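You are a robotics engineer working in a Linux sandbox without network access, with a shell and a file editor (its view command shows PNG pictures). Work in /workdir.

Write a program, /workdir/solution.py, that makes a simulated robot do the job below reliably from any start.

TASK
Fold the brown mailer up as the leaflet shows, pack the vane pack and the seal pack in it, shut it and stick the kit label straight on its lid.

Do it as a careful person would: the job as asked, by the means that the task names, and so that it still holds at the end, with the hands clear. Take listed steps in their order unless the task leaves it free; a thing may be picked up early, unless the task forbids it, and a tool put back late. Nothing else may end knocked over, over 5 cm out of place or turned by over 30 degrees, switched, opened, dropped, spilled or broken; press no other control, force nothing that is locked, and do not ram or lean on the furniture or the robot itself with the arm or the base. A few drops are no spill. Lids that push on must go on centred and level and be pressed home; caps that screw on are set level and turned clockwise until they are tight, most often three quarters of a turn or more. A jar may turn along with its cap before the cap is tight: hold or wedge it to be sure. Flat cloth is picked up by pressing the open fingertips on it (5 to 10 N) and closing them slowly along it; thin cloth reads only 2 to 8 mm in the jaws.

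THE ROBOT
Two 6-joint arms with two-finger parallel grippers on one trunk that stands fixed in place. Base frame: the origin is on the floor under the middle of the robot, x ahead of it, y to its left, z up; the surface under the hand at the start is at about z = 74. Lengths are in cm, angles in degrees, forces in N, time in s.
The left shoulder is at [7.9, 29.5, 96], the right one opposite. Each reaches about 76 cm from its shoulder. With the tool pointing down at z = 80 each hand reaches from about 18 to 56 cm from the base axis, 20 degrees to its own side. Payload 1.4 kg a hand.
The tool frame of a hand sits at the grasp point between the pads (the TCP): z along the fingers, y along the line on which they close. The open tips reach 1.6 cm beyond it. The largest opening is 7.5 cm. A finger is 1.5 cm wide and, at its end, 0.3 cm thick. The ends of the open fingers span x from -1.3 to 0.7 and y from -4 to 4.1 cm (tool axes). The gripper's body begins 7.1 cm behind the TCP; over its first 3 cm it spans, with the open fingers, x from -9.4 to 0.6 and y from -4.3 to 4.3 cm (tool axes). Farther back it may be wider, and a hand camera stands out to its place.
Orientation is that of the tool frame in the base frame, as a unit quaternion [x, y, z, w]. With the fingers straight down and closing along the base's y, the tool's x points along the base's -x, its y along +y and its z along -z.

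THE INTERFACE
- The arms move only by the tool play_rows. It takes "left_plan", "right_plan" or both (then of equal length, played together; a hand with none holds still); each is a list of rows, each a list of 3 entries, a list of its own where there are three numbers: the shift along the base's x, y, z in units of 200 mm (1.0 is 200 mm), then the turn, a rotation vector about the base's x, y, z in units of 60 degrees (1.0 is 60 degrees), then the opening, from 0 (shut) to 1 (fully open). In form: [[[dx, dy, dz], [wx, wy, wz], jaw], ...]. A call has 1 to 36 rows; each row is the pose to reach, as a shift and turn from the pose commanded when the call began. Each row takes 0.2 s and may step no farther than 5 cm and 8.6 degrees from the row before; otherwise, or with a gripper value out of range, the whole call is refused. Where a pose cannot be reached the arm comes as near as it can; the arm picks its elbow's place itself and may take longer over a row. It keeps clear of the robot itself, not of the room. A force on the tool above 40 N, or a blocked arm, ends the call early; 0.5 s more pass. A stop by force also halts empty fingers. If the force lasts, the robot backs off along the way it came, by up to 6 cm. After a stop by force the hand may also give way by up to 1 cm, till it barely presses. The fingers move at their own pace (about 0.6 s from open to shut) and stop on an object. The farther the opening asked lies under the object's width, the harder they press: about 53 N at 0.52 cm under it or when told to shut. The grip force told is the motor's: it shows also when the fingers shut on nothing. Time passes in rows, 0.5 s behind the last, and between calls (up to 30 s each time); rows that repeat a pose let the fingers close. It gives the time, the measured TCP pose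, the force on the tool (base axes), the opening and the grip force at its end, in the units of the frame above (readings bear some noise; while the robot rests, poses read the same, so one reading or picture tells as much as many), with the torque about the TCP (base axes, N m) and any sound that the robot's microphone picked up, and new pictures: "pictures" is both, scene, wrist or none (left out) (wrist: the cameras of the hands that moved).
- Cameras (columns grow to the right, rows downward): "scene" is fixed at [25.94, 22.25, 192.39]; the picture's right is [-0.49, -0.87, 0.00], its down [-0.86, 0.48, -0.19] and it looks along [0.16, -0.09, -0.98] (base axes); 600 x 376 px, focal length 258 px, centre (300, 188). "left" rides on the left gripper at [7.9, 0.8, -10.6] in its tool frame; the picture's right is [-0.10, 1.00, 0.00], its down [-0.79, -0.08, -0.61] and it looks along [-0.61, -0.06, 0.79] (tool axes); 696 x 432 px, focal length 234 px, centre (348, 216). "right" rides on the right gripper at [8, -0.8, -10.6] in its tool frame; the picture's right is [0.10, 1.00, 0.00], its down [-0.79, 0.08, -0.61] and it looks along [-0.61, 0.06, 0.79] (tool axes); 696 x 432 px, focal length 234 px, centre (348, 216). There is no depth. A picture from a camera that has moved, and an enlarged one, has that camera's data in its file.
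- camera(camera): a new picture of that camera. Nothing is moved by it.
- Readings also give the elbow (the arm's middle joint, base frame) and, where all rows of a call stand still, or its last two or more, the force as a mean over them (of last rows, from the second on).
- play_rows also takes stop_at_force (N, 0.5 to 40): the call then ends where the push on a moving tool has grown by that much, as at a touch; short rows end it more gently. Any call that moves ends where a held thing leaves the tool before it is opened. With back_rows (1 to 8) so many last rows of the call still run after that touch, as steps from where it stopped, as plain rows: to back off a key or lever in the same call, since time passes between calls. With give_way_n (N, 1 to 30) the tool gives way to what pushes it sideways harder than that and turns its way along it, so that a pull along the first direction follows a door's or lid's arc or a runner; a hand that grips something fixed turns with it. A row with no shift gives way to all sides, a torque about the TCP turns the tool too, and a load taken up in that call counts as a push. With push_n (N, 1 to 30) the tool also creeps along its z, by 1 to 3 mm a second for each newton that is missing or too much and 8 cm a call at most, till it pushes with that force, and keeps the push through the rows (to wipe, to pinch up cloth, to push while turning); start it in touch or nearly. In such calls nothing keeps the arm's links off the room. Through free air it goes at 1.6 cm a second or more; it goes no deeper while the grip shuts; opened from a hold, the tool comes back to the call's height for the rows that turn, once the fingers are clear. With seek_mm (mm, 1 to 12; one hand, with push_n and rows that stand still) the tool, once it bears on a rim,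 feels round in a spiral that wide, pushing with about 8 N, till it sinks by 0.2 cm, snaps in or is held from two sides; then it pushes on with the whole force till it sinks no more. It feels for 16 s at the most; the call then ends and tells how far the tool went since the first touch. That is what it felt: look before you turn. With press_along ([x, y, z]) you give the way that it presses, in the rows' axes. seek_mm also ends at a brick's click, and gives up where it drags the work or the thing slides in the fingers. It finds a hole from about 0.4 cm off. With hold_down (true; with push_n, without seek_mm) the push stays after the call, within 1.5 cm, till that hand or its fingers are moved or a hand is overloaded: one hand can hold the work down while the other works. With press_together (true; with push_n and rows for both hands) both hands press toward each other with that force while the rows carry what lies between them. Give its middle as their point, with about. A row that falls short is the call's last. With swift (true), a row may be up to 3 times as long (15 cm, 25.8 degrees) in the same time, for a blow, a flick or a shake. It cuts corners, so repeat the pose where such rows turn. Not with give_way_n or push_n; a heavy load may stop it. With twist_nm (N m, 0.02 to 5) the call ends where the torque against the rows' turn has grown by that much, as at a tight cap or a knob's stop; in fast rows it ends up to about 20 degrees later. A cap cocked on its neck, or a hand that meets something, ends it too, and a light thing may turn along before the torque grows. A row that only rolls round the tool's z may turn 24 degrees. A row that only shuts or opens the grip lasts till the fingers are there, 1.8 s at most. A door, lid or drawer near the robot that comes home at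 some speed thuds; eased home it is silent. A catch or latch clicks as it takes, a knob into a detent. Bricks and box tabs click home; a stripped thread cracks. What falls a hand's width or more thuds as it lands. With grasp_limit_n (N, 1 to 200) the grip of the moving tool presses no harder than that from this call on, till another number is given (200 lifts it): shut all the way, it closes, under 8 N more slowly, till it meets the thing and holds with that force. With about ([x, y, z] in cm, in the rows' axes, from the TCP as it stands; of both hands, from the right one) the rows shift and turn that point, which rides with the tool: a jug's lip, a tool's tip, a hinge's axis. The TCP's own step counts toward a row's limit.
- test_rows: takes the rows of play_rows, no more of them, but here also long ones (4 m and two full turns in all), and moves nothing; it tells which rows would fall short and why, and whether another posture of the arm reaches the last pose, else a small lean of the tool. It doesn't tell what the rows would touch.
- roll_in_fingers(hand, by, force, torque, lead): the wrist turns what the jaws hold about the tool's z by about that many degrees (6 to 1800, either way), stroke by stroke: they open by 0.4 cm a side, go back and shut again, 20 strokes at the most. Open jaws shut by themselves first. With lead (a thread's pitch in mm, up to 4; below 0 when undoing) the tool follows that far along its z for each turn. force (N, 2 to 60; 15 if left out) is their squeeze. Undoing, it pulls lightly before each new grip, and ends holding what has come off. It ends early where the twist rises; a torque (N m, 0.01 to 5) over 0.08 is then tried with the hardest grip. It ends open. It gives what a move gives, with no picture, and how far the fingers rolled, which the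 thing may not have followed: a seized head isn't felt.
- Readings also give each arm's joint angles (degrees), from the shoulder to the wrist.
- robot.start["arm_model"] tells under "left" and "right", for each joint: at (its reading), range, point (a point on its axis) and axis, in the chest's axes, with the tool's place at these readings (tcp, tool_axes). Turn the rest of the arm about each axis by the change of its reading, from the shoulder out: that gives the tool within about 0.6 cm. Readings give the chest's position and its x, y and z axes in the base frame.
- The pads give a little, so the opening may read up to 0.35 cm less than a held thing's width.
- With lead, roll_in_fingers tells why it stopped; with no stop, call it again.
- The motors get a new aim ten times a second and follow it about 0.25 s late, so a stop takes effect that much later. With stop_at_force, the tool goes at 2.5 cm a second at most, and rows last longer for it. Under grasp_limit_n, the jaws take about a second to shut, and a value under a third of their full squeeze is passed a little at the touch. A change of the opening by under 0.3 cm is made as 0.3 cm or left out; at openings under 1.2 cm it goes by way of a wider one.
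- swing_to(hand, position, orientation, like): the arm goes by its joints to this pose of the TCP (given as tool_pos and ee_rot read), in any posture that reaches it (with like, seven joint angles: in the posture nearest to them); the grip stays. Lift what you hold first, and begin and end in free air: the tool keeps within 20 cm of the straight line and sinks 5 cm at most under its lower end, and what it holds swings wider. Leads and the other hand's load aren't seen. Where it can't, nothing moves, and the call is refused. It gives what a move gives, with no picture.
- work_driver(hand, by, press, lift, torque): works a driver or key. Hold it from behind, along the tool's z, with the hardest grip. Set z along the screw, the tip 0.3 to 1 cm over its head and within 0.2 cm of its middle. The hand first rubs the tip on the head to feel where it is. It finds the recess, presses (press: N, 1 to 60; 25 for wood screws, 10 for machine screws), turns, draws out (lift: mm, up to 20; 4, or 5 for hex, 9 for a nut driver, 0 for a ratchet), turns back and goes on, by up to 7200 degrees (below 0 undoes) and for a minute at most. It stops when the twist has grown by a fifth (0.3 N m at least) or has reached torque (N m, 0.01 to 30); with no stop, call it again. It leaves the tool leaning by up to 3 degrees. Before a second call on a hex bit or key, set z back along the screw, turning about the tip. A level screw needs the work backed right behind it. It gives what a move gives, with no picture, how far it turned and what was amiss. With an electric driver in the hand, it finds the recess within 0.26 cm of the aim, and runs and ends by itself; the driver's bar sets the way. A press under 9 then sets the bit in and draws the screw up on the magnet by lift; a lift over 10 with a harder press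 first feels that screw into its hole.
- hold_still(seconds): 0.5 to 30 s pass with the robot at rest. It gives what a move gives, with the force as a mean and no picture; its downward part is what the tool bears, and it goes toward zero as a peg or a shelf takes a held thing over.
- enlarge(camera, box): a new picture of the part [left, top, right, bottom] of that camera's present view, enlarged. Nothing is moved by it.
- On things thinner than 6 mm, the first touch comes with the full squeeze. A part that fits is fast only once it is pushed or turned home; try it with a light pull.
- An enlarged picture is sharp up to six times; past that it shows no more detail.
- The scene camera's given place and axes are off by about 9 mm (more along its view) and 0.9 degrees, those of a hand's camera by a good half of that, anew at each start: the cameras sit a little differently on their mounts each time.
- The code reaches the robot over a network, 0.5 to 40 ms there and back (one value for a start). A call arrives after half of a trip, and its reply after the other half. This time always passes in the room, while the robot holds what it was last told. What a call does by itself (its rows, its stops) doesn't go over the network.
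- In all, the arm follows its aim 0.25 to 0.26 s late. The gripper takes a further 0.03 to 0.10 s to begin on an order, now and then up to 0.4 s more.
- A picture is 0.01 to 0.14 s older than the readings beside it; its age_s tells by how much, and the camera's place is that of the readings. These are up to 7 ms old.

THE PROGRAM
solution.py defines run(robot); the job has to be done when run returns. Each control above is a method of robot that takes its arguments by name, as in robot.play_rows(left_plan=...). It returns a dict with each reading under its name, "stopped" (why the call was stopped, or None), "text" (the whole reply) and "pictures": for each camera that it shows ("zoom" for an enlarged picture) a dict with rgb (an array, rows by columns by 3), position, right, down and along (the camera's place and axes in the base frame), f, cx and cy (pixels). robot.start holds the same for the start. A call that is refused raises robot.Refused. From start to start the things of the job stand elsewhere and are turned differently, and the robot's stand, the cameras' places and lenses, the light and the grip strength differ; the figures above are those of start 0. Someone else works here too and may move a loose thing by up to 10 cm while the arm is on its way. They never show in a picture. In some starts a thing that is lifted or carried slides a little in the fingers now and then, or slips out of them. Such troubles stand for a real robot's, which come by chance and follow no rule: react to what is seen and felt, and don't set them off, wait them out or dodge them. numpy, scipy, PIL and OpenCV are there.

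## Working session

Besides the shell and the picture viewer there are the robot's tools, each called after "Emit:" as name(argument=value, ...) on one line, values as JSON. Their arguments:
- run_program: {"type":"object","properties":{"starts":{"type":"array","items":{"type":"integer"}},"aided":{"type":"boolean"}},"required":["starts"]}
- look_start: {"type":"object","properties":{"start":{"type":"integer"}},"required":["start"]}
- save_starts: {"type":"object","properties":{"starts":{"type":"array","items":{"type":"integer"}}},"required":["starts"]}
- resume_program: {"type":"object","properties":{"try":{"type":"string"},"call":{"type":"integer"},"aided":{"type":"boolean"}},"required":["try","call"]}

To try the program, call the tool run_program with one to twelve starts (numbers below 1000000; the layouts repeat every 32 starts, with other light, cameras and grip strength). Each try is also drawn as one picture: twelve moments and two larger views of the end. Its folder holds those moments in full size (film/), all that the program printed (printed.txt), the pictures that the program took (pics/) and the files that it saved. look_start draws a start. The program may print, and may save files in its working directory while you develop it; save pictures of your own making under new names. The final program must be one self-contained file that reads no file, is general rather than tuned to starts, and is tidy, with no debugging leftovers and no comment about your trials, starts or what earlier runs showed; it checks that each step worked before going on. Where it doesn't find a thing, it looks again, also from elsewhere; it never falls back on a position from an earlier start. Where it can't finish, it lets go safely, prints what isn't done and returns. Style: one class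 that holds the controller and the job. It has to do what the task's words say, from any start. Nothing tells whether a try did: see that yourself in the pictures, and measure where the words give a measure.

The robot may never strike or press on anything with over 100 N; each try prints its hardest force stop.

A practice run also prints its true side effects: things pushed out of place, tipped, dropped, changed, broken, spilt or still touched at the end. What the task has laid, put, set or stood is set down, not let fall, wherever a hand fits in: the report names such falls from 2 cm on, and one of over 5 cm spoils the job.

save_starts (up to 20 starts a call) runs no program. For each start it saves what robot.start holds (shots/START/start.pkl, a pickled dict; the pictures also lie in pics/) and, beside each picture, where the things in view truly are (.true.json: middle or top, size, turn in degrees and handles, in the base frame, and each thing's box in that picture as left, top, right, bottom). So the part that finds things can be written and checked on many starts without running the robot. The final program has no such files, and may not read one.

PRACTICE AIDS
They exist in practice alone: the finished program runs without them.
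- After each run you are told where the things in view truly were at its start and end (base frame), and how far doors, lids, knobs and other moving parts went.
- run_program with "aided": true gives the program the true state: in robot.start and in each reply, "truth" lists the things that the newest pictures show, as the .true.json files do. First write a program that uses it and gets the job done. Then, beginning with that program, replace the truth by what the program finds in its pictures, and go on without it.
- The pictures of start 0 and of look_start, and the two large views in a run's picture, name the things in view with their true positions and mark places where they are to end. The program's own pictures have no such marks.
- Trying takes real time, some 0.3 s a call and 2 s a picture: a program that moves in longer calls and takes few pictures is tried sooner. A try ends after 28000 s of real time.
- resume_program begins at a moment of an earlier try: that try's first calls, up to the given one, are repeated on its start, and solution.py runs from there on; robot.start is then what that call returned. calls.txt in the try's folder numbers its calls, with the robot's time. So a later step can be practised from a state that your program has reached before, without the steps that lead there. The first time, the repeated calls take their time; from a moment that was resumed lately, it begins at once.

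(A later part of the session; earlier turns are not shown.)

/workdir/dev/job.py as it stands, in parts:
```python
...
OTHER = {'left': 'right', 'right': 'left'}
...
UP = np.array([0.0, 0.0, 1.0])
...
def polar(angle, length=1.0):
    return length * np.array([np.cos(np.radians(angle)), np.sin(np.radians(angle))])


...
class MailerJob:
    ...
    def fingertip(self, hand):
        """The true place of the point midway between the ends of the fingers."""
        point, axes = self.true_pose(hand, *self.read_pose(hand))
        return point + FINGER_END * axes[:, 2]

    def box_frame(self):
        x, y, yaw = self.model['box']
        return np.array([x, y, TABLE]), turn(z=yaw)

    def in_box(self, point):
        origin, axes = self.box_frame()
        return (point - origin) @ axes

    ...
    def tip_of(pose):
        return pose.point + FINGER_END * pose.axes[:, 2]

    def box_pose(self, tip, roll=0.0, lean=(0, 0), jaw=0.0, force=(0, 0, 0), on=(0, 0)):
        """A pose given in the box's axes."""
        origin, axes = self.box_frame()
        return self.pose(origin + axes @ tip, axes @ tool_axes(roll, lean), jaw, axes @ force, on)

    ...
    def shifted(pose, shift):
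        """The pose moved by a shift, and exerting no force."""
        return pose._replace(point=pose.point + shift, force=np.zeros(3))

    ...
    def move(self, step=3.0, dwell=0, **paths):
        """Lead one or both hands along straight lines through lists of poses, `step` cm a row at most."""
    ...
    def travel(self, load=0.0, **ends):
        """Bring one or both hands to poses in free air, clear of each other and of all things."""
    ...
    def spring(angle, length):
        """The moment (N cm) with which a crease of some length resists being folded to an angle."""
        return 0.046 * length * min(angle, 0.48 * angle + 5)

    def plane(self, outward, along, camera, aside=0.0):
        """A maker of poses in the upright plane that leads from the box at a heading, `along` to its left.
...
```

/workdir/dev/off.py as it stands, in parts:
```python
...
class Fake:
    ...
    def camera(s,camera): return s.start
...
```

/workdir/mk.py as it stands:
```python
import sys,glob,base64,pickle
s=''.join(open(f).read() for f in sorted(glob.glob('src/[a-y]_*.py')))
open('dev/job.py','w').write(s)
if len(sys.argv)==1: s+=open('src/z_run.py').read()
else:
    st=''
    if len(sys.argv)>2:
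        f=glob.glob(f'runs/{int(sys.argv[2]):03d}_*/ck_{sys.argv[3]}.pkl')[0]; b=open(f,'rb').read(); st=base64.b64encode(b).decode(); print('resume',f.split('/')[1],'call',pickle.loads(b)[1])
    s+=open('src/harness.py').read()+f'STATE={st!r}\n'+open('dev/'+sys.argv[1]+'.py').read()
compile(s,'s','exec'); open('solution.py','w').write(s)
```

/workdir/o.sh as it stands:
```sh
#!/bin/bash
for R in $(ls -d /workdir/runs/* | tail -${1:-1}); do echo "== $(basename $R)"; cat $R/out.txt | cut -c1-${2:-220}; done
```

Emit:
resume_program(try="046_start5", call=178, aided=true)

```text
start 5: the program ran to its end; ended at 367 s after 46 calls; force stops 1, the hardest at 40 N; side effects: sk box is still touched; picture: runs/063_start5/film.png
truly, at the start (base frame, cm): brown mailer middle [38.9, -1.4, 74.1], turned -93.0 degrees; vane pack middle [37.3, 35.7, 74.9], turned -81.0 degrees; brown mailer inside top [39.3, -1.4, 74.3], turned -93.0 degrees; seal pack middle [53.7, 22.4, 74.8], turned 74.0 degrees; kit label middle [55.7, -31.2, 81.5], turned -119.0 degrees; brown mailer right front ear middle [29.1, -13.2, 74.1], turned to -0.0 degrees (shut 90.0, open 0.0); brown mailer right outer wall middle [38.3, -14.4, 74.1], turned to 0.0 degrees (shut 90.0, open 0.0); brown mailer right wall top middle [38.2, -18.0, 74.1], turned to 0.0 degrees (shut 90.0, open 0.0); brown mailer front wall middle [29.6, -0.9, 74.1], turned to 0.0 degrees (shut 90.0, open 0.0); brown mailer right inner wall middle [38.0, -21.5, 74.1], turned to 0.0 degrees (shut 90.0, open 0.0); brown mailer right back ear middle [47.6, -14.0, 74.1], turned to 0.0 degrees (shut 90.0, open 0.0); brown mailer back wall middle [48.3, -1.8, 74.1], turned to -0.0 degrees (shut 90.0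, open 0.0); brown mailer left front ear middle [30.2, 11.3, 74.1], turned to -0.0 degrees (shut 90.0, open 0.0); brown mailer left outer wall middle [39.5, 11.7, 74.1], turned to 0.0 degrees (shut 90.0, open 0.0); brown mailer right lid wing middle [57.1, -13.3, 74.1], turned to 0.0 degrees (shut 90.0, open 0.0); brown mailer lid middle [57.5, -2.2, 74.1], turned to -0.0 degrees (shut 90.0, open 0.0)
truly, at the end (base frame, cm): brown mailer middle [44.5, -0.3, 74.1], turned -99.0 degrees; vane pack middle [28.5, 54.1, 74.9], turned -180.0 degrees; brown mailer inside top [44.9, -0.4, 74.3], turned -99.0 degrees; seal pack middle [39.8, 54.2, 74.8], turned 0.0 degrees; kit label middle [55.7, -31.2, 81.5], turned -119.0 degrees; brown mailer front wall middle [35.3, 1.2, 74.2], turned to 0.0 degrees (shut 90.0, open 0.0); brown mailer right outer wall middle [42.4, -13.3, 74.2], turned to 0.0 degrees (shut 90.0, open 0.0); brown mailer back wall middle [50.9, -1.4, 77.4], turned to 84.7 degrees (shut 90.0, open 0.0); brown mailer right back ear middle [49.7, -13.5, 77.2], turned to -16.2 degrees (shut 90.0, open 0.0); brown mailer left front ear middle [37.4, 13.3, 74.2], turned to 0.1 degrees (shut 90.0, open 0.0); brown mailer right wall top middle [41.8, -16.8, 74.2], turned to 0.3 degrees (shut 90.0, open 0.0); brown mailer right front ear middle [33.4, -10.9, 74.2], turned to 0.4 degrees (shut 90.0, open 0.0); brown mailer right lid wing middle [49.9, -12.5, 86.7], turned to 0.1 degrees (shut 90.0, open 0.0); brown mailer lid middle [51.7, -1.5, 86.6], turned to 0.3 degrees (shut 90.0, open 0.0); brown mailer right inner wall middle [41.2, -20.3, 74.2], turned to -0.0 degrees (shut 90.0, open 0.0); brown mailer left outer wall middle [46.7, 12.6, 74.1], turned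 to -0.0 degrees (shut 90.0, open 0.0)
truly, parts that move: brown mailer right front ear turns from 90 (shut) to 0 (open) degrees: -0 at the start, -0 to 0.4 on the way, 0.4 at the end; brown mailer right outer wall turns from 90 (shut) to 0 (open) degrees: 0 at the start, 0 to 0.2 on the way, 0 at the end; brown mailer right wall top turns from 90 (shut) to 0 (open) degrees: 0 at the start, 0 to 0.3 on the way, 0.3 at the end; brown mailer front wall turns from 90 (shut) to 0 (open) degrees: 0 at the start, 0 to 9.3 on the way, 0 at the end; brown mailer right inner wall turns from 90 (shut) to 0 (open) degrees: 0 at the start, 0 to 0 on the way, -0 at the end; brown mailer right back ear turns from 90 (shut) to 0 (open) degrees: 0 at the start, -16.3 to 0 on the way, -16.2 at the end; brown mailer back wall turns from 90 (shut) to 0 (open) degrees: -0 at the start, -0 to 87 on the way, 84.7 at the end; brown mailer left front ear turns from 90 (shut) to 0 (open) degrees: -0 at the start, -0 to 0.1 on the way, 0.1 at the end
```

```bash
cd /workdir; ./o.sh 1 200
```

```text
== 063_start5
(10, -3, 5, 8) z0 0.19 [ -3.3  -12.45   0.29] [-1.74 -7.49  5.7 ] | [-1.69 -9.09  2.27] wall 0.0 [42.5, -0.5] -91.0
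(20, -3, 5, 8) z0 0.27 [ -3.25 -12.46   0.39] [-1.32 -6.72  4.5 ] | [ -3.63 -11.89   1.53] wall 9.3 [42.8, -0.4] -93.0
(20, 5, 5, 8) z0 0.27 [ -3.23 -12.46   0.46] [-1.42 -6.07  5.9 ] | [-2.19 -9.59  2.41] wall 0.1 [43.1, -0.3] -95.0
(10, 5, 5, 8) z0 0.19 [ -3.07 -12.49   0.37] [-2.27 -7.81  4.  ] | [ -3.36 -11.96   1.39] wall 8.1 [43.4, -0.3] -96.0
(20, -3, 7, 8) z0 0.27 [ -3.19 -12.54   0.41] [-1.67 -6.4   6.9 ] | [-1.88 -8.87  2.47] wall 0.0 [43.6, -0.3] -98.0
(20, -3, 5, 6.5) z0 0.27 [ -3.31 -12.6    0.32] [-1.18 -6.21  3.7 ] | [-2.03 -9.22  2.67] wall 0.0 [43.7, -0.2] -98.0
(10, -3, 2.5, 8) z0 0.19 [ -3.31 -12.34   0.38] [ -4.95 -10.46   1.1 ] | [-1.93 -9.09  2.25] wall 0.0 [43.9, -0.2] -99.0
   >> stopped in row 16 (left hand): the force on the tool passed its limit at 40 N (the readings are from after the stop); the commanded pose is now the measured one
EXC RuntimeError('a move was cut short (stopped in row 16 (left hand): the force on the tool passed its limit at 40 N (the readings are from after the stop); the commanded pose is now the measured one
real 69 cpu 1
```

```bash
cd /workdir; cat > dev/x11.py <<'E'
def experiment(j):
    T=j.robot.truth
    hold = j.box_pose((3.5, 1.5, 0.8), 180, (42, -13), force=(0, -3, -17))
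    at=j.plane(-90,-2.6,-1,10)
    j.travel(left=at((13.6, 2), -3), right=j.shifted(hold, 2 * UP)); j.hold(right=hold)
    t0=np.array([*T['brown mailer']['centre'][:2],T['brown mailer']['yaw']]); m0=j.model['box'].copy()
    edge,width,length=12.65,6.5,19
    for i,(aside,tilt,down,rad,w) in enumerate(((15,8,4,7,4),(15,0,4,7,0),(15,8,4,7,4),(25,8,4,7,4),(15,8,4,5,4),(15,15,4,7,4),(15,6,2.5,6,5),(25,12,4,5,4),(15,8,4,7,4))):
        t=np.array([*T['brown mailer']['centre'][:2],T['brown mailer']['yaw']]); j.model['box']=m0+t-t0
        at0=j.plane(-90,-2.8,-1,aside); z=0.15+0.5*np.sin(np.radians(aside))
        at=lambda p,t,f=(0,0): at0(p,t,f,jaw=w/7.5,face=-w/.6 if w else 1)
        def bent(angle, press, off=0.0):
            return at((edge - width + off, z) + polar(angle, width), tilt - 0.3 * angle, polar(angle + 90, j.spring(angle, length) / width) - polar(angle, press))
        try:
            j.move(step=1,dwell=2,left=at((edge+.8,1.5),tilt))
            j.move(step=0.5, left=[at((edge + 0.8, z), tilt, (0, -2.5))] + [at((edge + 0.8 * max(1 - push / 4, 0), z), tilt, (-push, -np.interp(push,(4,rad),(2.5,down)))) for push in np.arange(0.5, rad+.1, 0.5)])
            a=j.in_box(j.fingertip('left')); f=np.array(j.readings['left_contact_force'])@j.box_frame()[1]
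            seq=[at((edge,z),tilt,(-rad,-down/2))]+[bent(a,rad) for a in (0,2,4,6,8,12)]
            if i<2:
                for p in seq:
                    j.move(step=.5,left=p); j.robot.camera(camera='left'); print('     ',j.in_box(j.fingertip('left')),j.in_box(j.tip_of(p)),T['front wall']['now'],T['brown mailer']['centre'][:2],np.array(j.readings['left_contact_force'])@j.box_frame()[1])
            else: j.move(step=.5,left=seq)
        except RuntimeError: pass
        b=j.in_box(j.fingertip('left')); j.robot.camera(camera='left'); wl=T['front wall']['now']
        j.move(step=1,left=[bent(8,3),bent(8,0,1.5),at((edge+1.5,2.5),tilt)])
        j.robot.camera(camera='left')
        print((aside,tilt,down,rad,w),'z0 %.2f'%z,a,f,'|',b,'wall',wl,T['brown mailer']['centre'][:2],T['brown mailer']['yaw'])
E
python mk.py x11 46 A
```

```text
resume 046_start5 call 178
```

Emit:
resume_program(try="046_start5", call=178, aided=true)

```text
start 5: the program ran to its end; ended at 388 s after 82 calls; force stops 0; side effects: sk box is still touched; picture: runs/064_start5/film.png
truly, at the start (base frame, cm): brown mailer middle [38.9, -1.4, 74.1], turned -93.0 degrees; vane pack middle [37.3, 35.7, 74.9], turned -81.0 degrees; brown mailer inside top [39.3, -1.4, 74.3], turned -93.0 degrees; seal pack middle [53.7, 22.4, 74.8], turned 74.0 degrees; kit label middle [55.7, -31.2, 81.5], turned -119.0 degrees; brown mailer right front ear middle [29.1, -13.2, 74.1], turned to -0.0 degrees (shut 90.0, open 0.0); brown mailer right outer wall middle [38.3, -14.4, 74.1], turned to 0.0 degrees (shut 90.0, open 0.0); brown mailer right wall top middle [38.2, -18.0, 74.1], turned to 0.0 degrees (shut 90.0, open 0.0); brown mailer front wall middle [29.6, -0.9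, 74.1], turned to 0.0 degrees (shut 90.0, open 0.0); brown mailer right inner wall middle [38.0, -21.5, 74.1], turned to 0.0 degrees (shut 90.0, open 0.0); brown mailer right back ear middle [47.6, -14.0, 74.1], turned to 0.0 degrees (shut 90.0, open 0.0); brown mailer back wall middle [48.3, -1.8, 74.1], turned to -0.0 degrees (shut 90.0, open 0.0); brown mailer left front ear middle [30.2, 11.3, 74.1], turned to -0.0 degrees (shut 90.0, open 0.0); brown mailer left outer wall middle [39.5, 11.7, 74.1], turned to 0.0 degrees (shut 90.0, open 0.0); brown mailer right lid wing middle [57.1, -13.3, 74.1], turned to 0.0 degrees (shut 90.0, open 0.0); brown mailer lid middle [57.5, -2.2, 74.1], turned to -0.0 degrees (shut 90.0, open 0.0)
truly, at the end (base frame, cm): brown mailer middle [42.4, -0.3, 74.1], turned -90.0 degrees; vane pack middle [28.5, 54.1, 74.9], turned -180.0 degrees; brown mailer inside top [42.8, -0.4, 74.3], turned -90.0 degrees; seal pack middle [39.8, 54.2, 74.8], turned 0.0 degrees; kit label middle [55.7, -31.2, 81.5], turned -119.0 degrees; brown mailer front wall middle [33.0, -0.3, 74.2], turned to 0.2 degrees (shut 90.0, open 0.0); brown mailer back wall middle [48.8, -0.4, 77.4], turned to 86.0 degrees (shut 90.0, open 0.0); brown mailer right outer wall middle [42.3, -13.4, 74.2], turned to 0.1 degrees (shut 90.0, open 0.0); brown mailer right back ear middle [49.5, -12.5, 77.2], turned to -16.2 degrees (shut 90.0, open 0.0); brown mailer left front ear middle [33.2, 11.9, 74.2], turned to 0.1 degrees (shut 90.0, open 0.0); brown mailer right wall top middle [42.3, -17.0, 74.2], turned to 0.3 degrees (shut 90.0, open 0.0); brown mailer right front ear middle [33.1, -12.5, 74.2], turned to 0.4 degrees (shut 90.0, open 0.0); brown mailer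 lid middle [49.4, -0.4, 86.6], turned to 0.4 degrees (shut 90.0, open 0.0); brown mailer right lid wing middle [49.3, -11.5, 86.7], turned to 0.0 degrees (shut 90.0, open 0.0); brown mailer right inner wall middle [42.3, -20.6, 74.2], turned to -0.0 degrees (shut 90.0, open 0.0); brown mailer left outer wall middle [42.5, 12.8, 74.2], turned to 0.0 degrees (shut 90.0, open 0.0)
truly, parts that move: brown mailer right front ear turns from 90 (shut) to 0 (open) degrees: -0 at the start, -0 to 0.4 on the way, 0.4 at the end; brown mailer right outer wall turns from 90 (shut) to 0 (open) degrees: 0 at the start, 0 to 0.2 on the way, 0.1 at the end; brown mailer right wall top turns from 90 (shut) to 0 (open) degrees: 0 at the start, 0 to 0.3 on the way, 0.3 at the end; brown mailer front wall turns from 90 (shut) to 0 (open) degrees: 0 at the start, 0 to 9.9 on the way, 0.2 at the end; brown mailer right inner wall turns from 90 (shut) to 0 (open) degrees: 0 at the start, 0 to 0 on the way, -0 at the end; brown mailer right back ear turns from 90 (shut) to 0 (open) degrees: 0 at the start, -16.3 to 0 on the way, -16.2 at the end; brown mailer back wall turns from 90 (shut) to 0 (open) degrees: -0 at the start, -0 to 86.2 on the way, 86 at the end; brown mailer left front ear turns from 90 (shut) to 0 (open) degrees: -0 at the start, -0 to 0.1 on the way, 0.1 at the end
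```

```bash
cd /workdir; ./o.sh 1 200
```

```text
== 064_start5
      [ -3.21 -10.22   0.77] [ -2.8  -10.67   0.56] 0.0 [42.3, -0.4] [ 1.17 -4.61  1.7 ]
      [ -3.23 -10.18   0.82] [ -2.8  -10.67   0.56] 0.1 [42.3, -0.4] [-2.13 -4.59 -0.7 ]
      [ -3.25 -10.21   0.87] [ -2.8  -10.66   0.76] 0.7 [42.3, -0.4] [-0.72 -4.   -1.6 ]
      [ -3.23 -10.19   1.01] [ -2.8  -10.65   0.97] 2.2 [42.3, -0.4] [-1.03 -5.49 -1.7 ]
      [ -3.25 -10.17   1.21] [ -2.8  -10.63   1.17] 4.4 [42.3, -0.4] [-2.13 -5.89  0.7 ]
      [ -3.26 -10.15   1.3 ] [ -2.8  -10.6    1.38] 5.0 [42.3, -0.4] [-0.33 -5.4  -2.6 ]
      [-2.54 -8.35  2.36] [ -2.8  -10.51   1.78] 0.3 [42.3, -0.4] [ 0.69 -1.7  -1.4 ]
(15, 8, 4, 7, 4) z0 0.28 [ -3.24 -10.31   0.72] [ 1.38 -3.51  4.  ] | [-2.54 -8.35  2.36] wall 0.3 [42.3, -0.4] -90.0
      [ -3.21 -12.37   0.46] [ -2.8  -12.95   0.28] 0.0 [42.3, -0.4] [ 3.39 -2.62 -2.2 ]
      [ -3.21 -12.35   0.48] [ -2.8  -12.95   0.28] 0.1 [42.3, -0.4] [ 0.08 -3.6  -1.6 ]
      [ -3.21 -12.37   0.51] [ -2.8  -12.95   0.51] 0.4 [42.3, -0.4] [-1.13 -6.29 -1.2 ]
      [ -3.19 -12.36   0.84] [ -2.8  -12.93   0.74] 3.4 [42.3, -0.4] [-1.74 -7.09 -3.4 ]
      [ -3.19 -12.36   0.9 ] [ -2.8  -12.91   0.97] 4.1 [42.3, -0.4] [-3.85 -8.78 -1.1 ]
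      [ -3.19 -12.34   1.04] [ -2.8  -12.89   1.2 ] 5.1 [42.3, -0.4] [-1.03 -5.29 -2.4 ]
      [ -3.21 -12.22   1.56] [ -2.8  -12.81   1.65] 9.9 [42.3, -0.4] [-2.43 -5.19 -2.5 ]
(15, 0, 4, 7, 0) z0 0.28 [ -3.18 -12.43   0.38] [ 3.99 -1.42  2.4 ] | [ -3.21 -12.22   1.56] wall 9.9 [42.3, -0.4] -90.0
(15, 8, 4, 7, 4) z0 0.28 [ -3.26 -10.2    0.72] [-2.54 -6.49  4.5 ] | [-2.63 -8.21  2.46] wall 0.5 [42.4, -0.4] -90.0
(25, 8, 4, 7, 4) z0 0.36 [ -3.4  -10.3    0.81] [ 1.37 -4.61  0.5 ] | [-2.13 -7.46  3.02] wall 0.4 [42.4, -0.4] -90.0
(15, 8, 4, 5, 4) z0 0.28 [ -3.03 -10.35   0.67] [-1.53 -4.79  4.3 ] | [-2.08 -8.43  2.7 ] wall 0.7 [42.4, -0.4] -90.0
(15, 15, 4, 7, 4) z0 0.28 [ -3.18 -10.34   1.05] [-0.73 -5.8   5.6 ] | [-1.93 -7.38  3.63] wall 0.8 [42.4, -0.4] -90.0
(15, 6, 2.5, 6, 5) z0 0.28 [-2.98 -9.75  0.68] [-1.23 -5.29  1.8 ] | [-3.01 -9.03  1.86] wall 0.3 [42.4, -0.4] -90.0
(25, 12, 4, 5, 4) z0 0.36 [ -3.41 -10.5    0.94] [-1.73 -6.19  6.6 ] | [-2.04 -7.98  3.49] wall 0.7 [42.4, -0.4] -90.0
(15, 8, 4, 7, 4) z0 0.28 [ -3.26 -10.24   0.72] [ 0.67 -5.3   1.  ] | [-2.6  -8.24  2.41] wall 0.2 [42.4, -0.3] -90.0
real 98 cpu 2
```

```bash
cd /workdir; cat > dev/x11.py <<'E'
import itertools
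def experiment(j):
    T=j.robot.truth
    hold = j.box_pose((4.5, 1.5, 0.8), 180, (44, -10), force=(0, -4, -17))
    at=j.plane(-90,-2.6,-1,10)
    j.travel(left=at((13.6, 2), -3), right=j.shifted(hold, 2 * UP)); j.hold(right=hold)
    t0=np.array([*T['brown mailer']['centre'][:2],T['brown mailer']['yaw']]); m0=j.model['box'].copy()
    edge,width,length=12.65,6.5,19
    for rad,aside,tilt,da in itertools.product((5,7,8.5),(6,18),(2,-6),(1,4.5)):
        t=np.array([*T['brown mailer']['centre'][:2],T['brown mailer']['yaw']]); j.model['box']=m0+t-t0
        at=j.plane(-90,-2.6,-1,aside); z=0.15+0.5*np.sin(np.radians(aside)); down=4
        def bent(angle, press, off=0.0):
            return at((edge - width + off, z) + polar(angle, width), tilt - 0.3 * angle, polar(angle + 90, j.spring(angle, length) / width) - polar(angle, press))
        try:
            j.move(step=0.5, left=[at((edge+.8,1.5),tilt),at((edge + 0.8, z), tilt, (0, -2.5))] + [at((edge + 0.8 * max(1 - push / 4, 0), z), tilt, (-push, -np.interp(push,(4,rad),(2.5,down)))) for push in np.arange(0.5, rad+.1, 0.5)])
            a=j.in_box(j.fingertip('left'))
            j.move(step=.6,left=[at((edge,z),tilt,(-rad,-d)) for d in np.arange(down,0,-da*.7)]+[bent(a,rad) for a in np.arange(0,13.6,da)])
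        except RuntimeError: pass
        b=j.in_box(j.fingertip('left')); j.robot.camera(camera='left'); wl=T['front wall']['now']
        j.move(step=1,left=[bent(8,3),bent(8,0,1.5)])
        print((rad,aside,tilt,da),a,b,'wall',wl,T['brown mailer']['centre'][:2],T['brown mailer']['yaw'])
E
python mk.py x11 46 A
```

```text
resume 046_start5 call 178
```

Emit:
resume_program(try="046_start5", call=178, aided=true)

```text
start 5: the program ran to its end; ended at 514 s after 98 calls; force stops 0; side effects: sk box is still touched; picture: runs/065_start5/film.png
truly, at the start (base frame, cm): brown mailer middle [38.9, -1.4, 74.1], turned -93.0 degrees; vane pack middle [37.3, 35.7, 74.9], turned -81.0 degrees; brown mailer inside top [39.3, -1.4, 74.3], turned -93.0 degrees; seal pack middle [53.7, 22.4, 74.8], turned 74.0 degrees; kit label middle [55.7, -31.2, 81.5], turned -119.0 degrees; brown mailer right front ear middle [29.1, -13.2, 74.1], turned to -0.0 degrees (shut 90.0, open 0.0); brown mailer right outer wall middle [38.3, -14.4, 74.1], turned to 0.0 degrees (shut 90.0, open 0.0); brown mailer right wall top middle [38.2, -18.0, 74.1], turned to 0.0 degrees (shut 90.0, open 0.0); brown mailer front wall middle [29.6, -0.9, 74.1], turned to 0.0 degrees (shut 90.0, open 0.0); brown mailer right inner wall middle [38.0, -21.5, 74.1], turned to 0.0 degrees (shut 90.0, open 0.0); brown mailer right back ear middle [47.6, -14.0, 74.1], turned to 0.0 degrees (shut 90.0, open 0.0); brown mailer back wall middle [48.3, -1.8, 74.1], turned to -0.0 degrees (shut 90.0, open 0.0); brown mailer left front ear middle [30.2, 11.3, 74.1], turned to -0.0 degrees (shut 90.0, open 0.0); brown mailer left outer wall middle [39.5, 11.7, 74.1], turned to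 0.0 degrees (shut 90.0, open 0.0); brown mailer right lid wing middle [57.1, -13.3, 74.1], turned to 0.0 degrees (shut 90.0, open 0.0); brown mailer lid middle [57.5, -2.2, 74.1], turned to -0.0 degrees (shut 90.0, open 0.0)
truly, at the end (base frame, cm): brown mailer middle [44.0, -0.6, 74.1], turned -97.0 degrees; vane pack middle [28.5, 54.1, 74.9], turned -180.0 degrees; brown mailer inside top [44.4, -0.6, 74.3], turned -97.0 degrees; seal pack middle [39.8, 54.2, 74.8], turned 0.0 degrees; kit label middle [55.7, -31.2, 81.5], turned -119.0 degrees; brown mailer front wall middle [34.7, 0.6, 74.1], turned to 0.0 degrees (shut 90.0, open 0.0); brown mailer right outer wall middle [42.3, -13.5, 74.2], turned to 0.0 degrees (shut 90.0, open 0.0); brown mailer back wall middle [50.5, -1.4, 77.4], turned to 83.5 degrees (shut 90.0, open 0.0); brown mailer left front ear middle [36.3, 12.8, 74.2], turned to 0.1 degrees (shut 90.0, open 0.0); brown mailer right front ear middle [33.2, -11.5, 74.2], turned to 0.3 degrees (shut 90.0, open 0.0); brown mailer right back ear middle [49.7, -13.5, 77.2], turned to -16.1 degrees (shut 90.0, open 0.0); brown mailer right wall top middle [41.9, -17.1, 74.2], turned to 0.2 degrees (shut 90.0, open 0.0); brown mailer lid middle [51.5, -1.5, 86.6], turned to 0.3 degrees (shut 90.0, open 0.0); brown mailer right lid wing middle [50.1, -12.5, 86.6], turned to 0.1 degrees (shut 90.0, open 0.0); brown mailer right inner wall middle [41.4, -20.6, 74.2], turned to -0.0 degrees (shut 90.0, open 0.0); brown mailer left outer wall middle [45.6, 12.4, 74.2], turned to 0.2 degrees (shut 90.0, open 0.0)
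truly, parts that move: brown mailer right front ear turns from 90 (shut) to 0 (open) degrees: -0 at the start, -0 to 0.4 on the way, 0.3 at the end; brown mailer right outer wall turns from 90 (shut) to 0 (open) degrees: 0 at the start, 0 to 0.5 on the way, 0 at the end; brown mailer right wall top turns from 90 (shut) to 0 (open) degrees: 0 at the start, 0 to 0.3 on the way, 0.2 at the end; brown mailer front wall turns from 90 (shut) to 0 (open) degrees: 0 at the start, 0 to 0.5 on the way, 0 at the end; brown mailer right inner wall turns from 90 (shut) to 0 (open) degrees: 0 at the start, 0 to 0 on the way, -0 at the end; brown mailer right back ear turns from 90 (shut) to 0 (open) degrees: 0 at the start, -16.3 to 0 on the way, -16.1 at the end; brown mailer back wall turns from 90 (shut) to 0 (open) degrees: -0 at the start, -0 to 87 on the way, 83.5 at the end; brown mailer left front ear turns from 90 (shut) to 0 (open) degrees: -0 at the start, -0 to 0.1 on the way, 0.1 at the end
```

```bash
cd /workdir; ./o.sh 1 150
```

```text
== 065_start5
(5, 6, 2, 1) [ -2.79 -12.5    0.31] [ -1.84 -10.41   2.26] wall 0.1 [42.3, -0.5] -90.0
(5, 6, 2, 4.5) [ -2.84 -12.52   0.36] [ -2.   -10.61   2.3 ] wall 0.2 [42.3, -0.5] -90.0
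(5, 6, -6, 1) [ -2.93 -12.54   0.3 ] [-1.64 -9.93  2.21] wall 0.1 [42.3, -0.5] -90.0
(5, 6, -6, 4.5) [ -2.89 -12.55   0.27] [ -2.06 -10.56   2.02] wall 0.3 [42.3, -0.5] -90.0
(5, 18, 2, 1) [ -3.11 -12.55   0.38] [ -1.85 -10.3    2.67] wall 0.2 [42.3, -0.5] -90.0
(5, 18, 2, 4.5) [ -2.91 -12.53   0.52] [-1.38 -9.71  2.89] wall 0.0 [42.3, -0.5] -90.0
(5, 18, -6, 1) [ -3.1  -12.56   0.35] [-1.53 -9.85  2.62] wall 0.5 [42.3, -0.5] -90.0
(5, 18, -6, 4.5) [ -2.93 -12.54   0.35] [ -1.89 -10.28   2.41] wall 0.0 [42.3, -0.5] -90.0
(7, 6, 2, 1) [ -2.8  -12.37   0.36] [-1.93 -9.85  2.57] wall 0.0 [42.4, -0.5] -91.0
(7, 6, 2, 4.5) [ -2.92 -12.48   0.32] [ -2.36 -10.88   2.05] wall 0.0 [42.4, -0.4] -91.0
(7, 6, -6, 1) [ -3.07 -12.41   0.3 ] [-1.15 -8.93  2.2 ] wall 0.0 [42.5, -0.4] -91.0
(7, 6, -6, 4.5) [ -2.93 -12.52   0.26] [-1.76 -9.79  2.22] wall 0.0 [42.5, -0.4] -91.0
(7, 18, 2, 1) [ -3.12 -12.43   0.47] [-1.34 -9.03  2.91] wall 0.0 [42.6, -0.4] -91.0
(7, 18, 2, 4.5) [ -2.96 -12.5    0.5 ] [-1.55 -9.46  3.13] wall 0.0 [42.6, -0.4] -92.0
(7, 18, -6, 1) [ -3.11 -12.57   0.36] [-1.64 -9.03  2.36] wall 0.0 [42.6, -0.4] -92.0
(7, 18, -6, 4.5) [ -2.97 -12.51   0.41] [-1.35 -8.95  2.6 ] wall 0.0 [42.6, -0.4] -92.0
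(8.5, 6, 2, 1) [ -3.03 -12.35   0.33] [-1.67 -9.12  2.2 ] wall 0.0 [42.8, -0.3] -93.0
(8.5, 6, 2, 4.5) [ -2.81 -12.44   0.42] [-1.43 -8.88  2.71] wall 0.0 [42.9, -0.3] -93.0
(8.5, 6, -6, 1) [ -2.98 -12.37   0.27] [-2.19 -9.66  1.72] wall 0.0 [43.1, -0.3] -94.0
(8.5, 6, -6, 4.5) [ -3.13 -12.39   0.28] [-2.25 -9.94  1.85] wall 0.4 [43.3, -0.4] -95.0
(8.5, 18, 2, 1) [ -3.09 -12.36   0.44] [-1.22 -7.88  3.16] wall 0.0 [43.5, -0.4] -95.0
(8.5, 18, 2, 4.5) [ -2.85 -12.39   0.43] [-1.21 -7.95  3.34] wall 0.2 [43.7, -0.5] -96.0
(8.5, 18, -6, 1) [ -3.03 -12.41   0.39] [-2.03 -8.67  2.29] wall 0.0 [43.9, -0.5] -97.0
(8.5, 18, -6, 4.5) [ -2.81 -12.34   0.5 ] [-1.96 -8.71  2.3 ] wall 0.0 [44.0, -0.6] -97.0
real 205 cpu 3
```

```bash
cd /workdir; cat > dev/x11.py <<'E'
import itertools
def experiment(j):
    T=j.robot.truth
    hold = j.box_pose((4.5, 1.5, 0.8), 180, (44, -10), force=(0, -4, -17))
    at=j.plane(-90,-2.6,-1,10)
    j.travel(left=at((13.6, 2), -3), right=j.shifted(hold, 2 * UP)); j.hold(right=hold)
    t0=np.array([*T['brown mailer']['centre'][:2],T['brown mailer']['yaw']]); m0=j.model['box'].copy()
    edge,width,length=12.65,6.5,19
    for rad,aside,tilt,k,dn in ((7,6,2,.3,0),(7,15,0,.3,0),(7,15,-6,.3,0),(8.5,15,0,.3,0),(7,15,12,0,0),(7,15,25,0,0),(7,15,0,1,0),(7,15,0,.3,1.5)):
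        t=np.array([*T['brown mailer']['centre'][:2],T['brown mailer']['yaw']]); j.model['box']=m0+t-t0
        at=j.plane(-90,-2.6,-1,aside); z=0.15+0.5*np.sin(np.radians(aside)); down=4
        def bent(angle, press, off=0.0):
            return at((edge - width + off, z) + polar(angle, width), tilt - k * angle, polar(angle + 90, j.spring(angle, length) / width-dn) - polar(angle, press))
        o=[]
        try:
            j.move(step=0.5, left=[at((edge+.8,1.5),tilt),at((edge + 0.8, z), tilt, (0, -2.5))] + [at((edge + 0.8 * max(1 - push / 4, 0), z), tilt, (-push, -np.interp(push,(4,rad),(2.5,down)))) for push in np.arange(0.5, rad+.1, 0.5)])
            a=j.in_box(j.fingertip('left')); o.append('%.2f,%.2f'%(-a[1],a[2]))
            for g in (0,2,4,6,8,10,12,14):
                j.move(step=.6,left=bent(g,rad)); b=j.in_box(j.fingertip('left')); j.robot.camera(camera='left'); wl=T['front wall']['now']
                o.append('%.2f,%.2f:%.2f'%(-b[1],b[2],6.5*np.sin(np.radians(wl))))
                if b[1]>-11.3: break
        except RuntimeError: pass
        j.move(step=1,left=[bent(8,3),bent(8,0,1.5)])
        print((rad,aside,tilt,k,dn),*o,T['brown mailer']['centre'][:2],T['brown mailer']['yaw'])
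E
python mk.py x11 46 A
```

```text
resume 046_start5 call 178
```

Emit:
resume_program(try="046_start5", call=178, aided=true)

```text
start 5: the program ran to its end; ended at 395 s after 132 calls; force stops 0; side effects: sk box is still touched; picture: runs/066_start5/film.png
truly, at the start (base frame, cm): brown mailer middle [38.9, -1.4, 74.1], turned -93.0 degrees; vane pack middle [37.3, 35.7, 74.9], turned -81.0 degrees; brown mailer inside top [39.3, -1.4, 74.3], turned -93.0 degrees; seal pack middle [53.7, 22.4, 74.8], turned 74.0 degrees; kit label middle [55.7, -31.2, 81.5], turned -119.0 degrees; brown mailer right front ear middle [29.1, -13.2, 74.1], turned to -0.0 degrees (shut 90.0, open 0.0); brown mailer right outer wall middle [38.3, -14.4, 74.1], turned to 0.0 degrees (shut 90.0, open 0.0); brown mailer right wall top middle [38.2, -18.0, 74.1], turned to 0.0 degrees (shut 90.0, open 0.0); brown mailer front wall middle [29.6, -0.9, 74.1], turned to 0.0 degrees (shut 90.0, open 0.0); brown mailer right inner wall middle [38.0, -21.5, 74.1], turned to 0.0 degrees (shut 90.0, open 0.0); brown mailer right back ear middle [47.6, -14.0, 74.1], turned to 0.0 degrees (shut 90.0, open 0.0); brown mailer back wall middle [48.3, -1.8, 74.1], turned to -0.0 degrees (shut 90.0, open 0.0); brown mailer left front ear middle [30.2, 11.3, 74.1], turned to -0.0 degrees (shut 90.0, open 0.0); brown mailer left outer wall middle [39.5, 11.7, 74.1], turned to 0.0 degrees (shut 90.0, open 0.0); brown mailer right lid wing middle [57.1, -13.3, 74.1], turned to 0.0 degrees (shut 90.0, open 0.0); brown mailer lid middle [57.5, -2.2, 74.1], turned to -0.0 degrees (shut 90.0, open 0.0)
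truly, at the end (base frame, cm): brown mailer middle [43.1, -0.3, 74.1], turned -94.0 degrees; vane pack middle [28.5, 54.1, 74.9], turned -180.0 degrees; brown mailer inside top [43.5, -0.3, 74.3], turned -94.0 degrees; seal pack middle [39.8, 54.2, 74.8], turned 0.0 degrees; kit label middle [55.7, -31.2, 81.5], turned -119.0 degrees; brown mailer front wall middle [33.7, 0.5, 74.1], turned to 0.0 degrees (shut 90.0, open 0.0); brown mailer right outer wall middle [42.0, -13.3, 74.2], turned to 0.1 degrees (shut 90.0, open 0.0); brown mailer back wall middle [49.4, -0.8, 77.4], turned to 86.0 degrees (shut 90.0, open 0.0); brown mailer right back ear middle [49.2, -12.9, 77.2], turned to -16.2 degrees (shut 90.0, open 0.0); brown mailer left front ear middle [34.8, 12.7, 74.2], turned to 0.1 degrees (shut 90.0, open 0.0); brown mailer right wall top middle [41.8, -16.9, 74.2], turned to 0.3 degrees (shut 90.0, open 0.0); brown mailer right front ear middle [32.9, -11.7, 74.2], turned to 0.4 degrees (shut 90.0, open 0.0); brown mailer lid middle [50.0, -0.8, 86.6], turned to 0.4 degrees (shut 90.0, open 0.0); brown mailer right lid wing middle [49.2, -11.9, 86.7], turned to 0.1 degrees (shut 90.0, open 0.0); brown mailer right inner wall middle [41.5, -20.4, 74.2], turned to -0.0 degrees (shut 90.0, open 0.0); brown mailer left outer wall middle [44.1, 12.8, 74.2], turned to 0.1 degrees (shut 90.0, open 0.0)
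truly, parts that move: brown mailer right front ear turns from 90 (shut) to 0 (open) degrees: -0 at the start, -0 to 0.4 on the way, 0.4 at the end; brown mailer right outer wall turns from 90 (shut) to 0 (open) degrees: 0 at the start, 0 to 0.2 on the way, 0.1 at the end; brown mailer right wall top turns from 90 (shut) to 0 (open) degrees: 0 at the start, 0 to 0.3 on the way, 0.3 at the end; brown mailer front wall turns from 90 (shut) to 0 (open) degrees: 0 at the start, 0 to 11.3 on the way, 0 at the end; brown mailer right inner wall turns from 90 (shut) to 0 (open) degrees: 0 at the start, 0 to 0 on the way, -0 at the end; brown mailer right back ear turns from 90 (shut) to 0 (open) degrees: 0 at the start, -16.3 to 0 on the way, -16.2 at the end; brown mailer back wall turns from 90 (shut) to 0 (open) degrees: -0 at the start, -0 to 87 on the way, 86 at the end; brown mailer left front ear turns from 90 (shut) to 0 (open) degrees: -0 at the start, -0 to 0.1 on the way, 0.1 at the end
```

```bash
cd /workdir; ./o.sh 1 250
```

```text
== 066_start5
(7, 6, 2, 0.3, 0) 12.44,0.28 12.37,0.47:0.05 12.38,0.56:0.11 12.36,0.76:0.35 12.34,0.94:0.54 12.30,1.23:0.84 12.22,1.46:1.10 12.22,1.49:1.07 10.11,2.00:0.00 [42.4, -0.5] -90.0
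(7, 15, 0, 0.3, 0) 12.43,0.46 12.35,0.56:0.02 12.37,0.67:0.15 12.34,0.99:0.48 12.35,1.06:0.53 12.30,1.30:0.79 12.28,1.37:0.89 12.13,1.66:1.15 9.62,2.40:0.00 [42.5, -0.4] -91.0
(7, 15, -6, 0.3, 0) 12.45,0.33 12.37,0.47:0.00 12.37,0.60:0.14 12.36,0.77:0.34 12.34,1.08:0.70 12.27,1.37:0.96 12.23,1.49:1.08 12.21,1.67:1.27 12.17,1.69:1.27 [42.6, -0.4] -92.0
(8.5, 15, 0, 0.3, 0) 12.45,0.42 12.37,0.49:0.00 12.40,0.70:0.22 12.35,0.78:0.29 12.31,1.04:0.57 12.22,1.26:0.78 12.07,1.53:1.05 12.00,1.57:1.11 7.92,3.07:0.00 [42.8, -0.3] -93.0
(7, 15, 12, 0, 0) 12.46,0.49 12.37,0.60:0.00 12.39,0.63:0.05 12.38,0.70:0.10 12.37,0.91:0.31 9.84,2.29:0.11 [42.8, -0.3] -93.0
(7, 15, 25, 0, 0) 12.48,0.62 12.36,0.74:0.06 12.38,0.75:0.06 12.37,0.78:0.06 12.37,0.99:0.18 10.59,2.38:0.15 [42.9, -0.3] -93.0
(7, 15, 0, 1, 0) 12.53,0.38 12.47,0.46:0.10 12.52,0.56:0.27 12.48,0.77:0.48 12.48,0.91:0.62 12.42,1.15:0.87 12.30,1.28:1.01 10.02,1.99:0.00 [43.0, -0.3] -94.0
(7, 15, 0, 0.3, 1.5) 12.49,0.40 12.42,0.47:0.00 12.43,0.49:0.00 12.43,0.70:0.26 12.42,0.85:0.39 12.35,1.14:0.66 12.33,1.43:0.97 12.31,1.53:1.12 12.28,1.58:1.15 [43.1, -0.3] -94.0
real 125 cpu 3
```

```bash
cd /workdir; cat > dev/x11.py <<'E'
import itertools
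def experiment(j):
    T=j.robot.truth; j.robot.camera(camera='scene')
    def tb(): return np.array([*T['brown mailer']['centre'][:2],T['brown mailer']['yaw']])
    t0=tb(); m0=j.model['box'].copy(); print(t0,m0)
    for hand,name,out,along,cam,edge,width,length,hy,ly in (('right','front wall',-90,-2.6,-1,12.65,6.5,19,4,40),('left','tuck flap',90,0,1,30.4,5.8,16.4,14.5,-40)):
        o=OTHER[hand]; j.model['box']=m0+tb()-t0
        hold = j.box_pose((along, hy, 0.6), 0, (0, ly), force=(0, 0, -18)); way=j.box_frame()[1]@(*polar(out),0)
        at=j.plane(out,along,cam,8)
        j.travel(**{hand:at((edge+1, 2), -3), o:j.shifted(hold, 2 * UP)}); j.hold(**{o:hold})
        H=lambda push: hold._replace(force=hold.force+0.6*push*way)
        for rad,tilt in ((9.5,-3),(9.5,-8),(12,-3),(12,-8),(14,-5),(12,2)):
            j.model['box']=m0+tb()-t0; at=j.plane(out,along,cam,8); z=0.2; down=3.5
            def bent(angle, press, off=0.0):
                return at((edge - width + off, z) + polar(angle, width), tilt - 0.4 * angle, polar(angle + 90, j.spring(angle, length) / width) - polar(angle, press))
            try:
                P=np.r_[np.arange(0.5,6,.5),np.linspace(6,rad,6)]
                j.move(step=0.5, **{hand:[at((edge+.8,1.5),tilt),at((edge + 0.8, z), tilt, (0, -2.5))] + [at((edge + 0.8 * max(1 - push / 4, 0), z), tilt, (-push, -np.interp(push,(4,rad),(2.5,down)))) for push in P],o:[hold,hold]+[H(p) for p in P]})
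                a=j.in_box(j.fingertip(hand))
                j.move(step=.6,**{hand:[bent(a,rad) for a in np.arange(0,18.1,3)]})
            except RuntimeError: pass
            b=j.in_box(j.fingertip(hand)); j.robot.camera(camera=hand); wl=T[name]['now']
            j.move(step=1,**{hand:[bent(8,3),bent(8,0,1.5)],o:hold})
            print((rad,tilt),a,b,name,wl,tb())
        j.move(**{o:[hold._replace(force=np.zeros(3)),j.shifted(hold,3*UP)]})
E
python mk.py x11 35 C
```

```text
resume 035_start5 call 115
```

```bash
cd /workdir; ls; wc -l src/*.py; cat dev/x11.py
```

```text
dev
dump.py
ed.py
geo.py
m.png
mk.py
mk.sh
mont.py
o.sh
pics
runs
shots
solution.py
src
start0
  142 src/a_head.py
  275 src/b_motion.py
  226 src/c_vision.py
  111 src/d_things.py
  184 src/e_slide.py
   73 src/f_packs.py
  168 src/g_fold.py
   67 src/harness.py
 1246 total
import itertools
def experiment(j):
    T=j.robot.truth; j.robot.camera(camera='scene')
    def tb(): return np.array([*T['brown mailer']['centre'][:2],T['brown mailer']['yaw']])
    t0=tb(); m0=j.model['box'].copy(); print(t0,m0)
    for hand,name,out,along,cam,edge,width,length,hy,ly in (('right','front wall',-90,-2.6,-1,12.65,6.5,19,4,40),('left','tuck flap',90,0,1,30.4,5.8,16.4,14.5,-40)):
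        o=OTHER[hand]; j.model['box']=m0+tb()-t0
        hold = j.box_pose((along, hy, 0.6), 0, (0, ly), force=(0, 0, -18)); way=j.box_frame()[1]@(*polar(out),0)
        at=j.plane(out,along,cam,8)
        j.travel(**{hand:at((edge+1, 2), -3), o:j.shifted(hold, 2 * UP)}); j.hold(**{o:hold})
        H=lambda push: hold._replace(force=hold.force+0.6*push*way)
        for rad,tilt in ((9.5,-3),(9.5,-8),(12,-3),(12,-8),(14,-5),(12,2)):
            j.model['box']=m0+tb()-t0; at=j.plane(out,along,cam,8); z=0.2; down=3.5
            def bent(angle, press, off=0.0):
                return at((edge - width + off, z) + polar(angle, width), tilt - 0.4 * angle, polar(angle + 90, j.spring(angle, length) / width) - polar(angle, press))
            try:
                P=np.r_[np.arange(0.5,6,.5),np.linspace(6,rad,6)]
                j.move(step=0.5, **{hand:[at((edge+.8,1.5),tilt),at((edge + 0.8, z), tilt, (0, -2.5))] + [at((edge + 0.8 * max(1 - push / 4, 0), z), tilt, (-push, -np.interp(push,(4,rad),(2.5,down)))) for push in P],o:[hold,hold]+[H(p) for p in P]})
                a=j.in_box(j.fingertip(hand))
                j.move(step=.6,**{hand:[bent(a,rad) for a in np.arange(0,18.1,3)]})
            except RuntimeError: pass
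            b=j.in_box(j.fingertip(hand)); j.robot.camera(camera=hand); wl=T[name]['now']
            j.move(step=1,**{hand:[bent(8,3),bent(8,0,1.5)],o:hold})
            print((rad,tilt),a,b,name,wl,tb())
        j.move(**{o:[hold._replace(force=np.zeros(3)),j.shifted(hold,3*UP)]})
```

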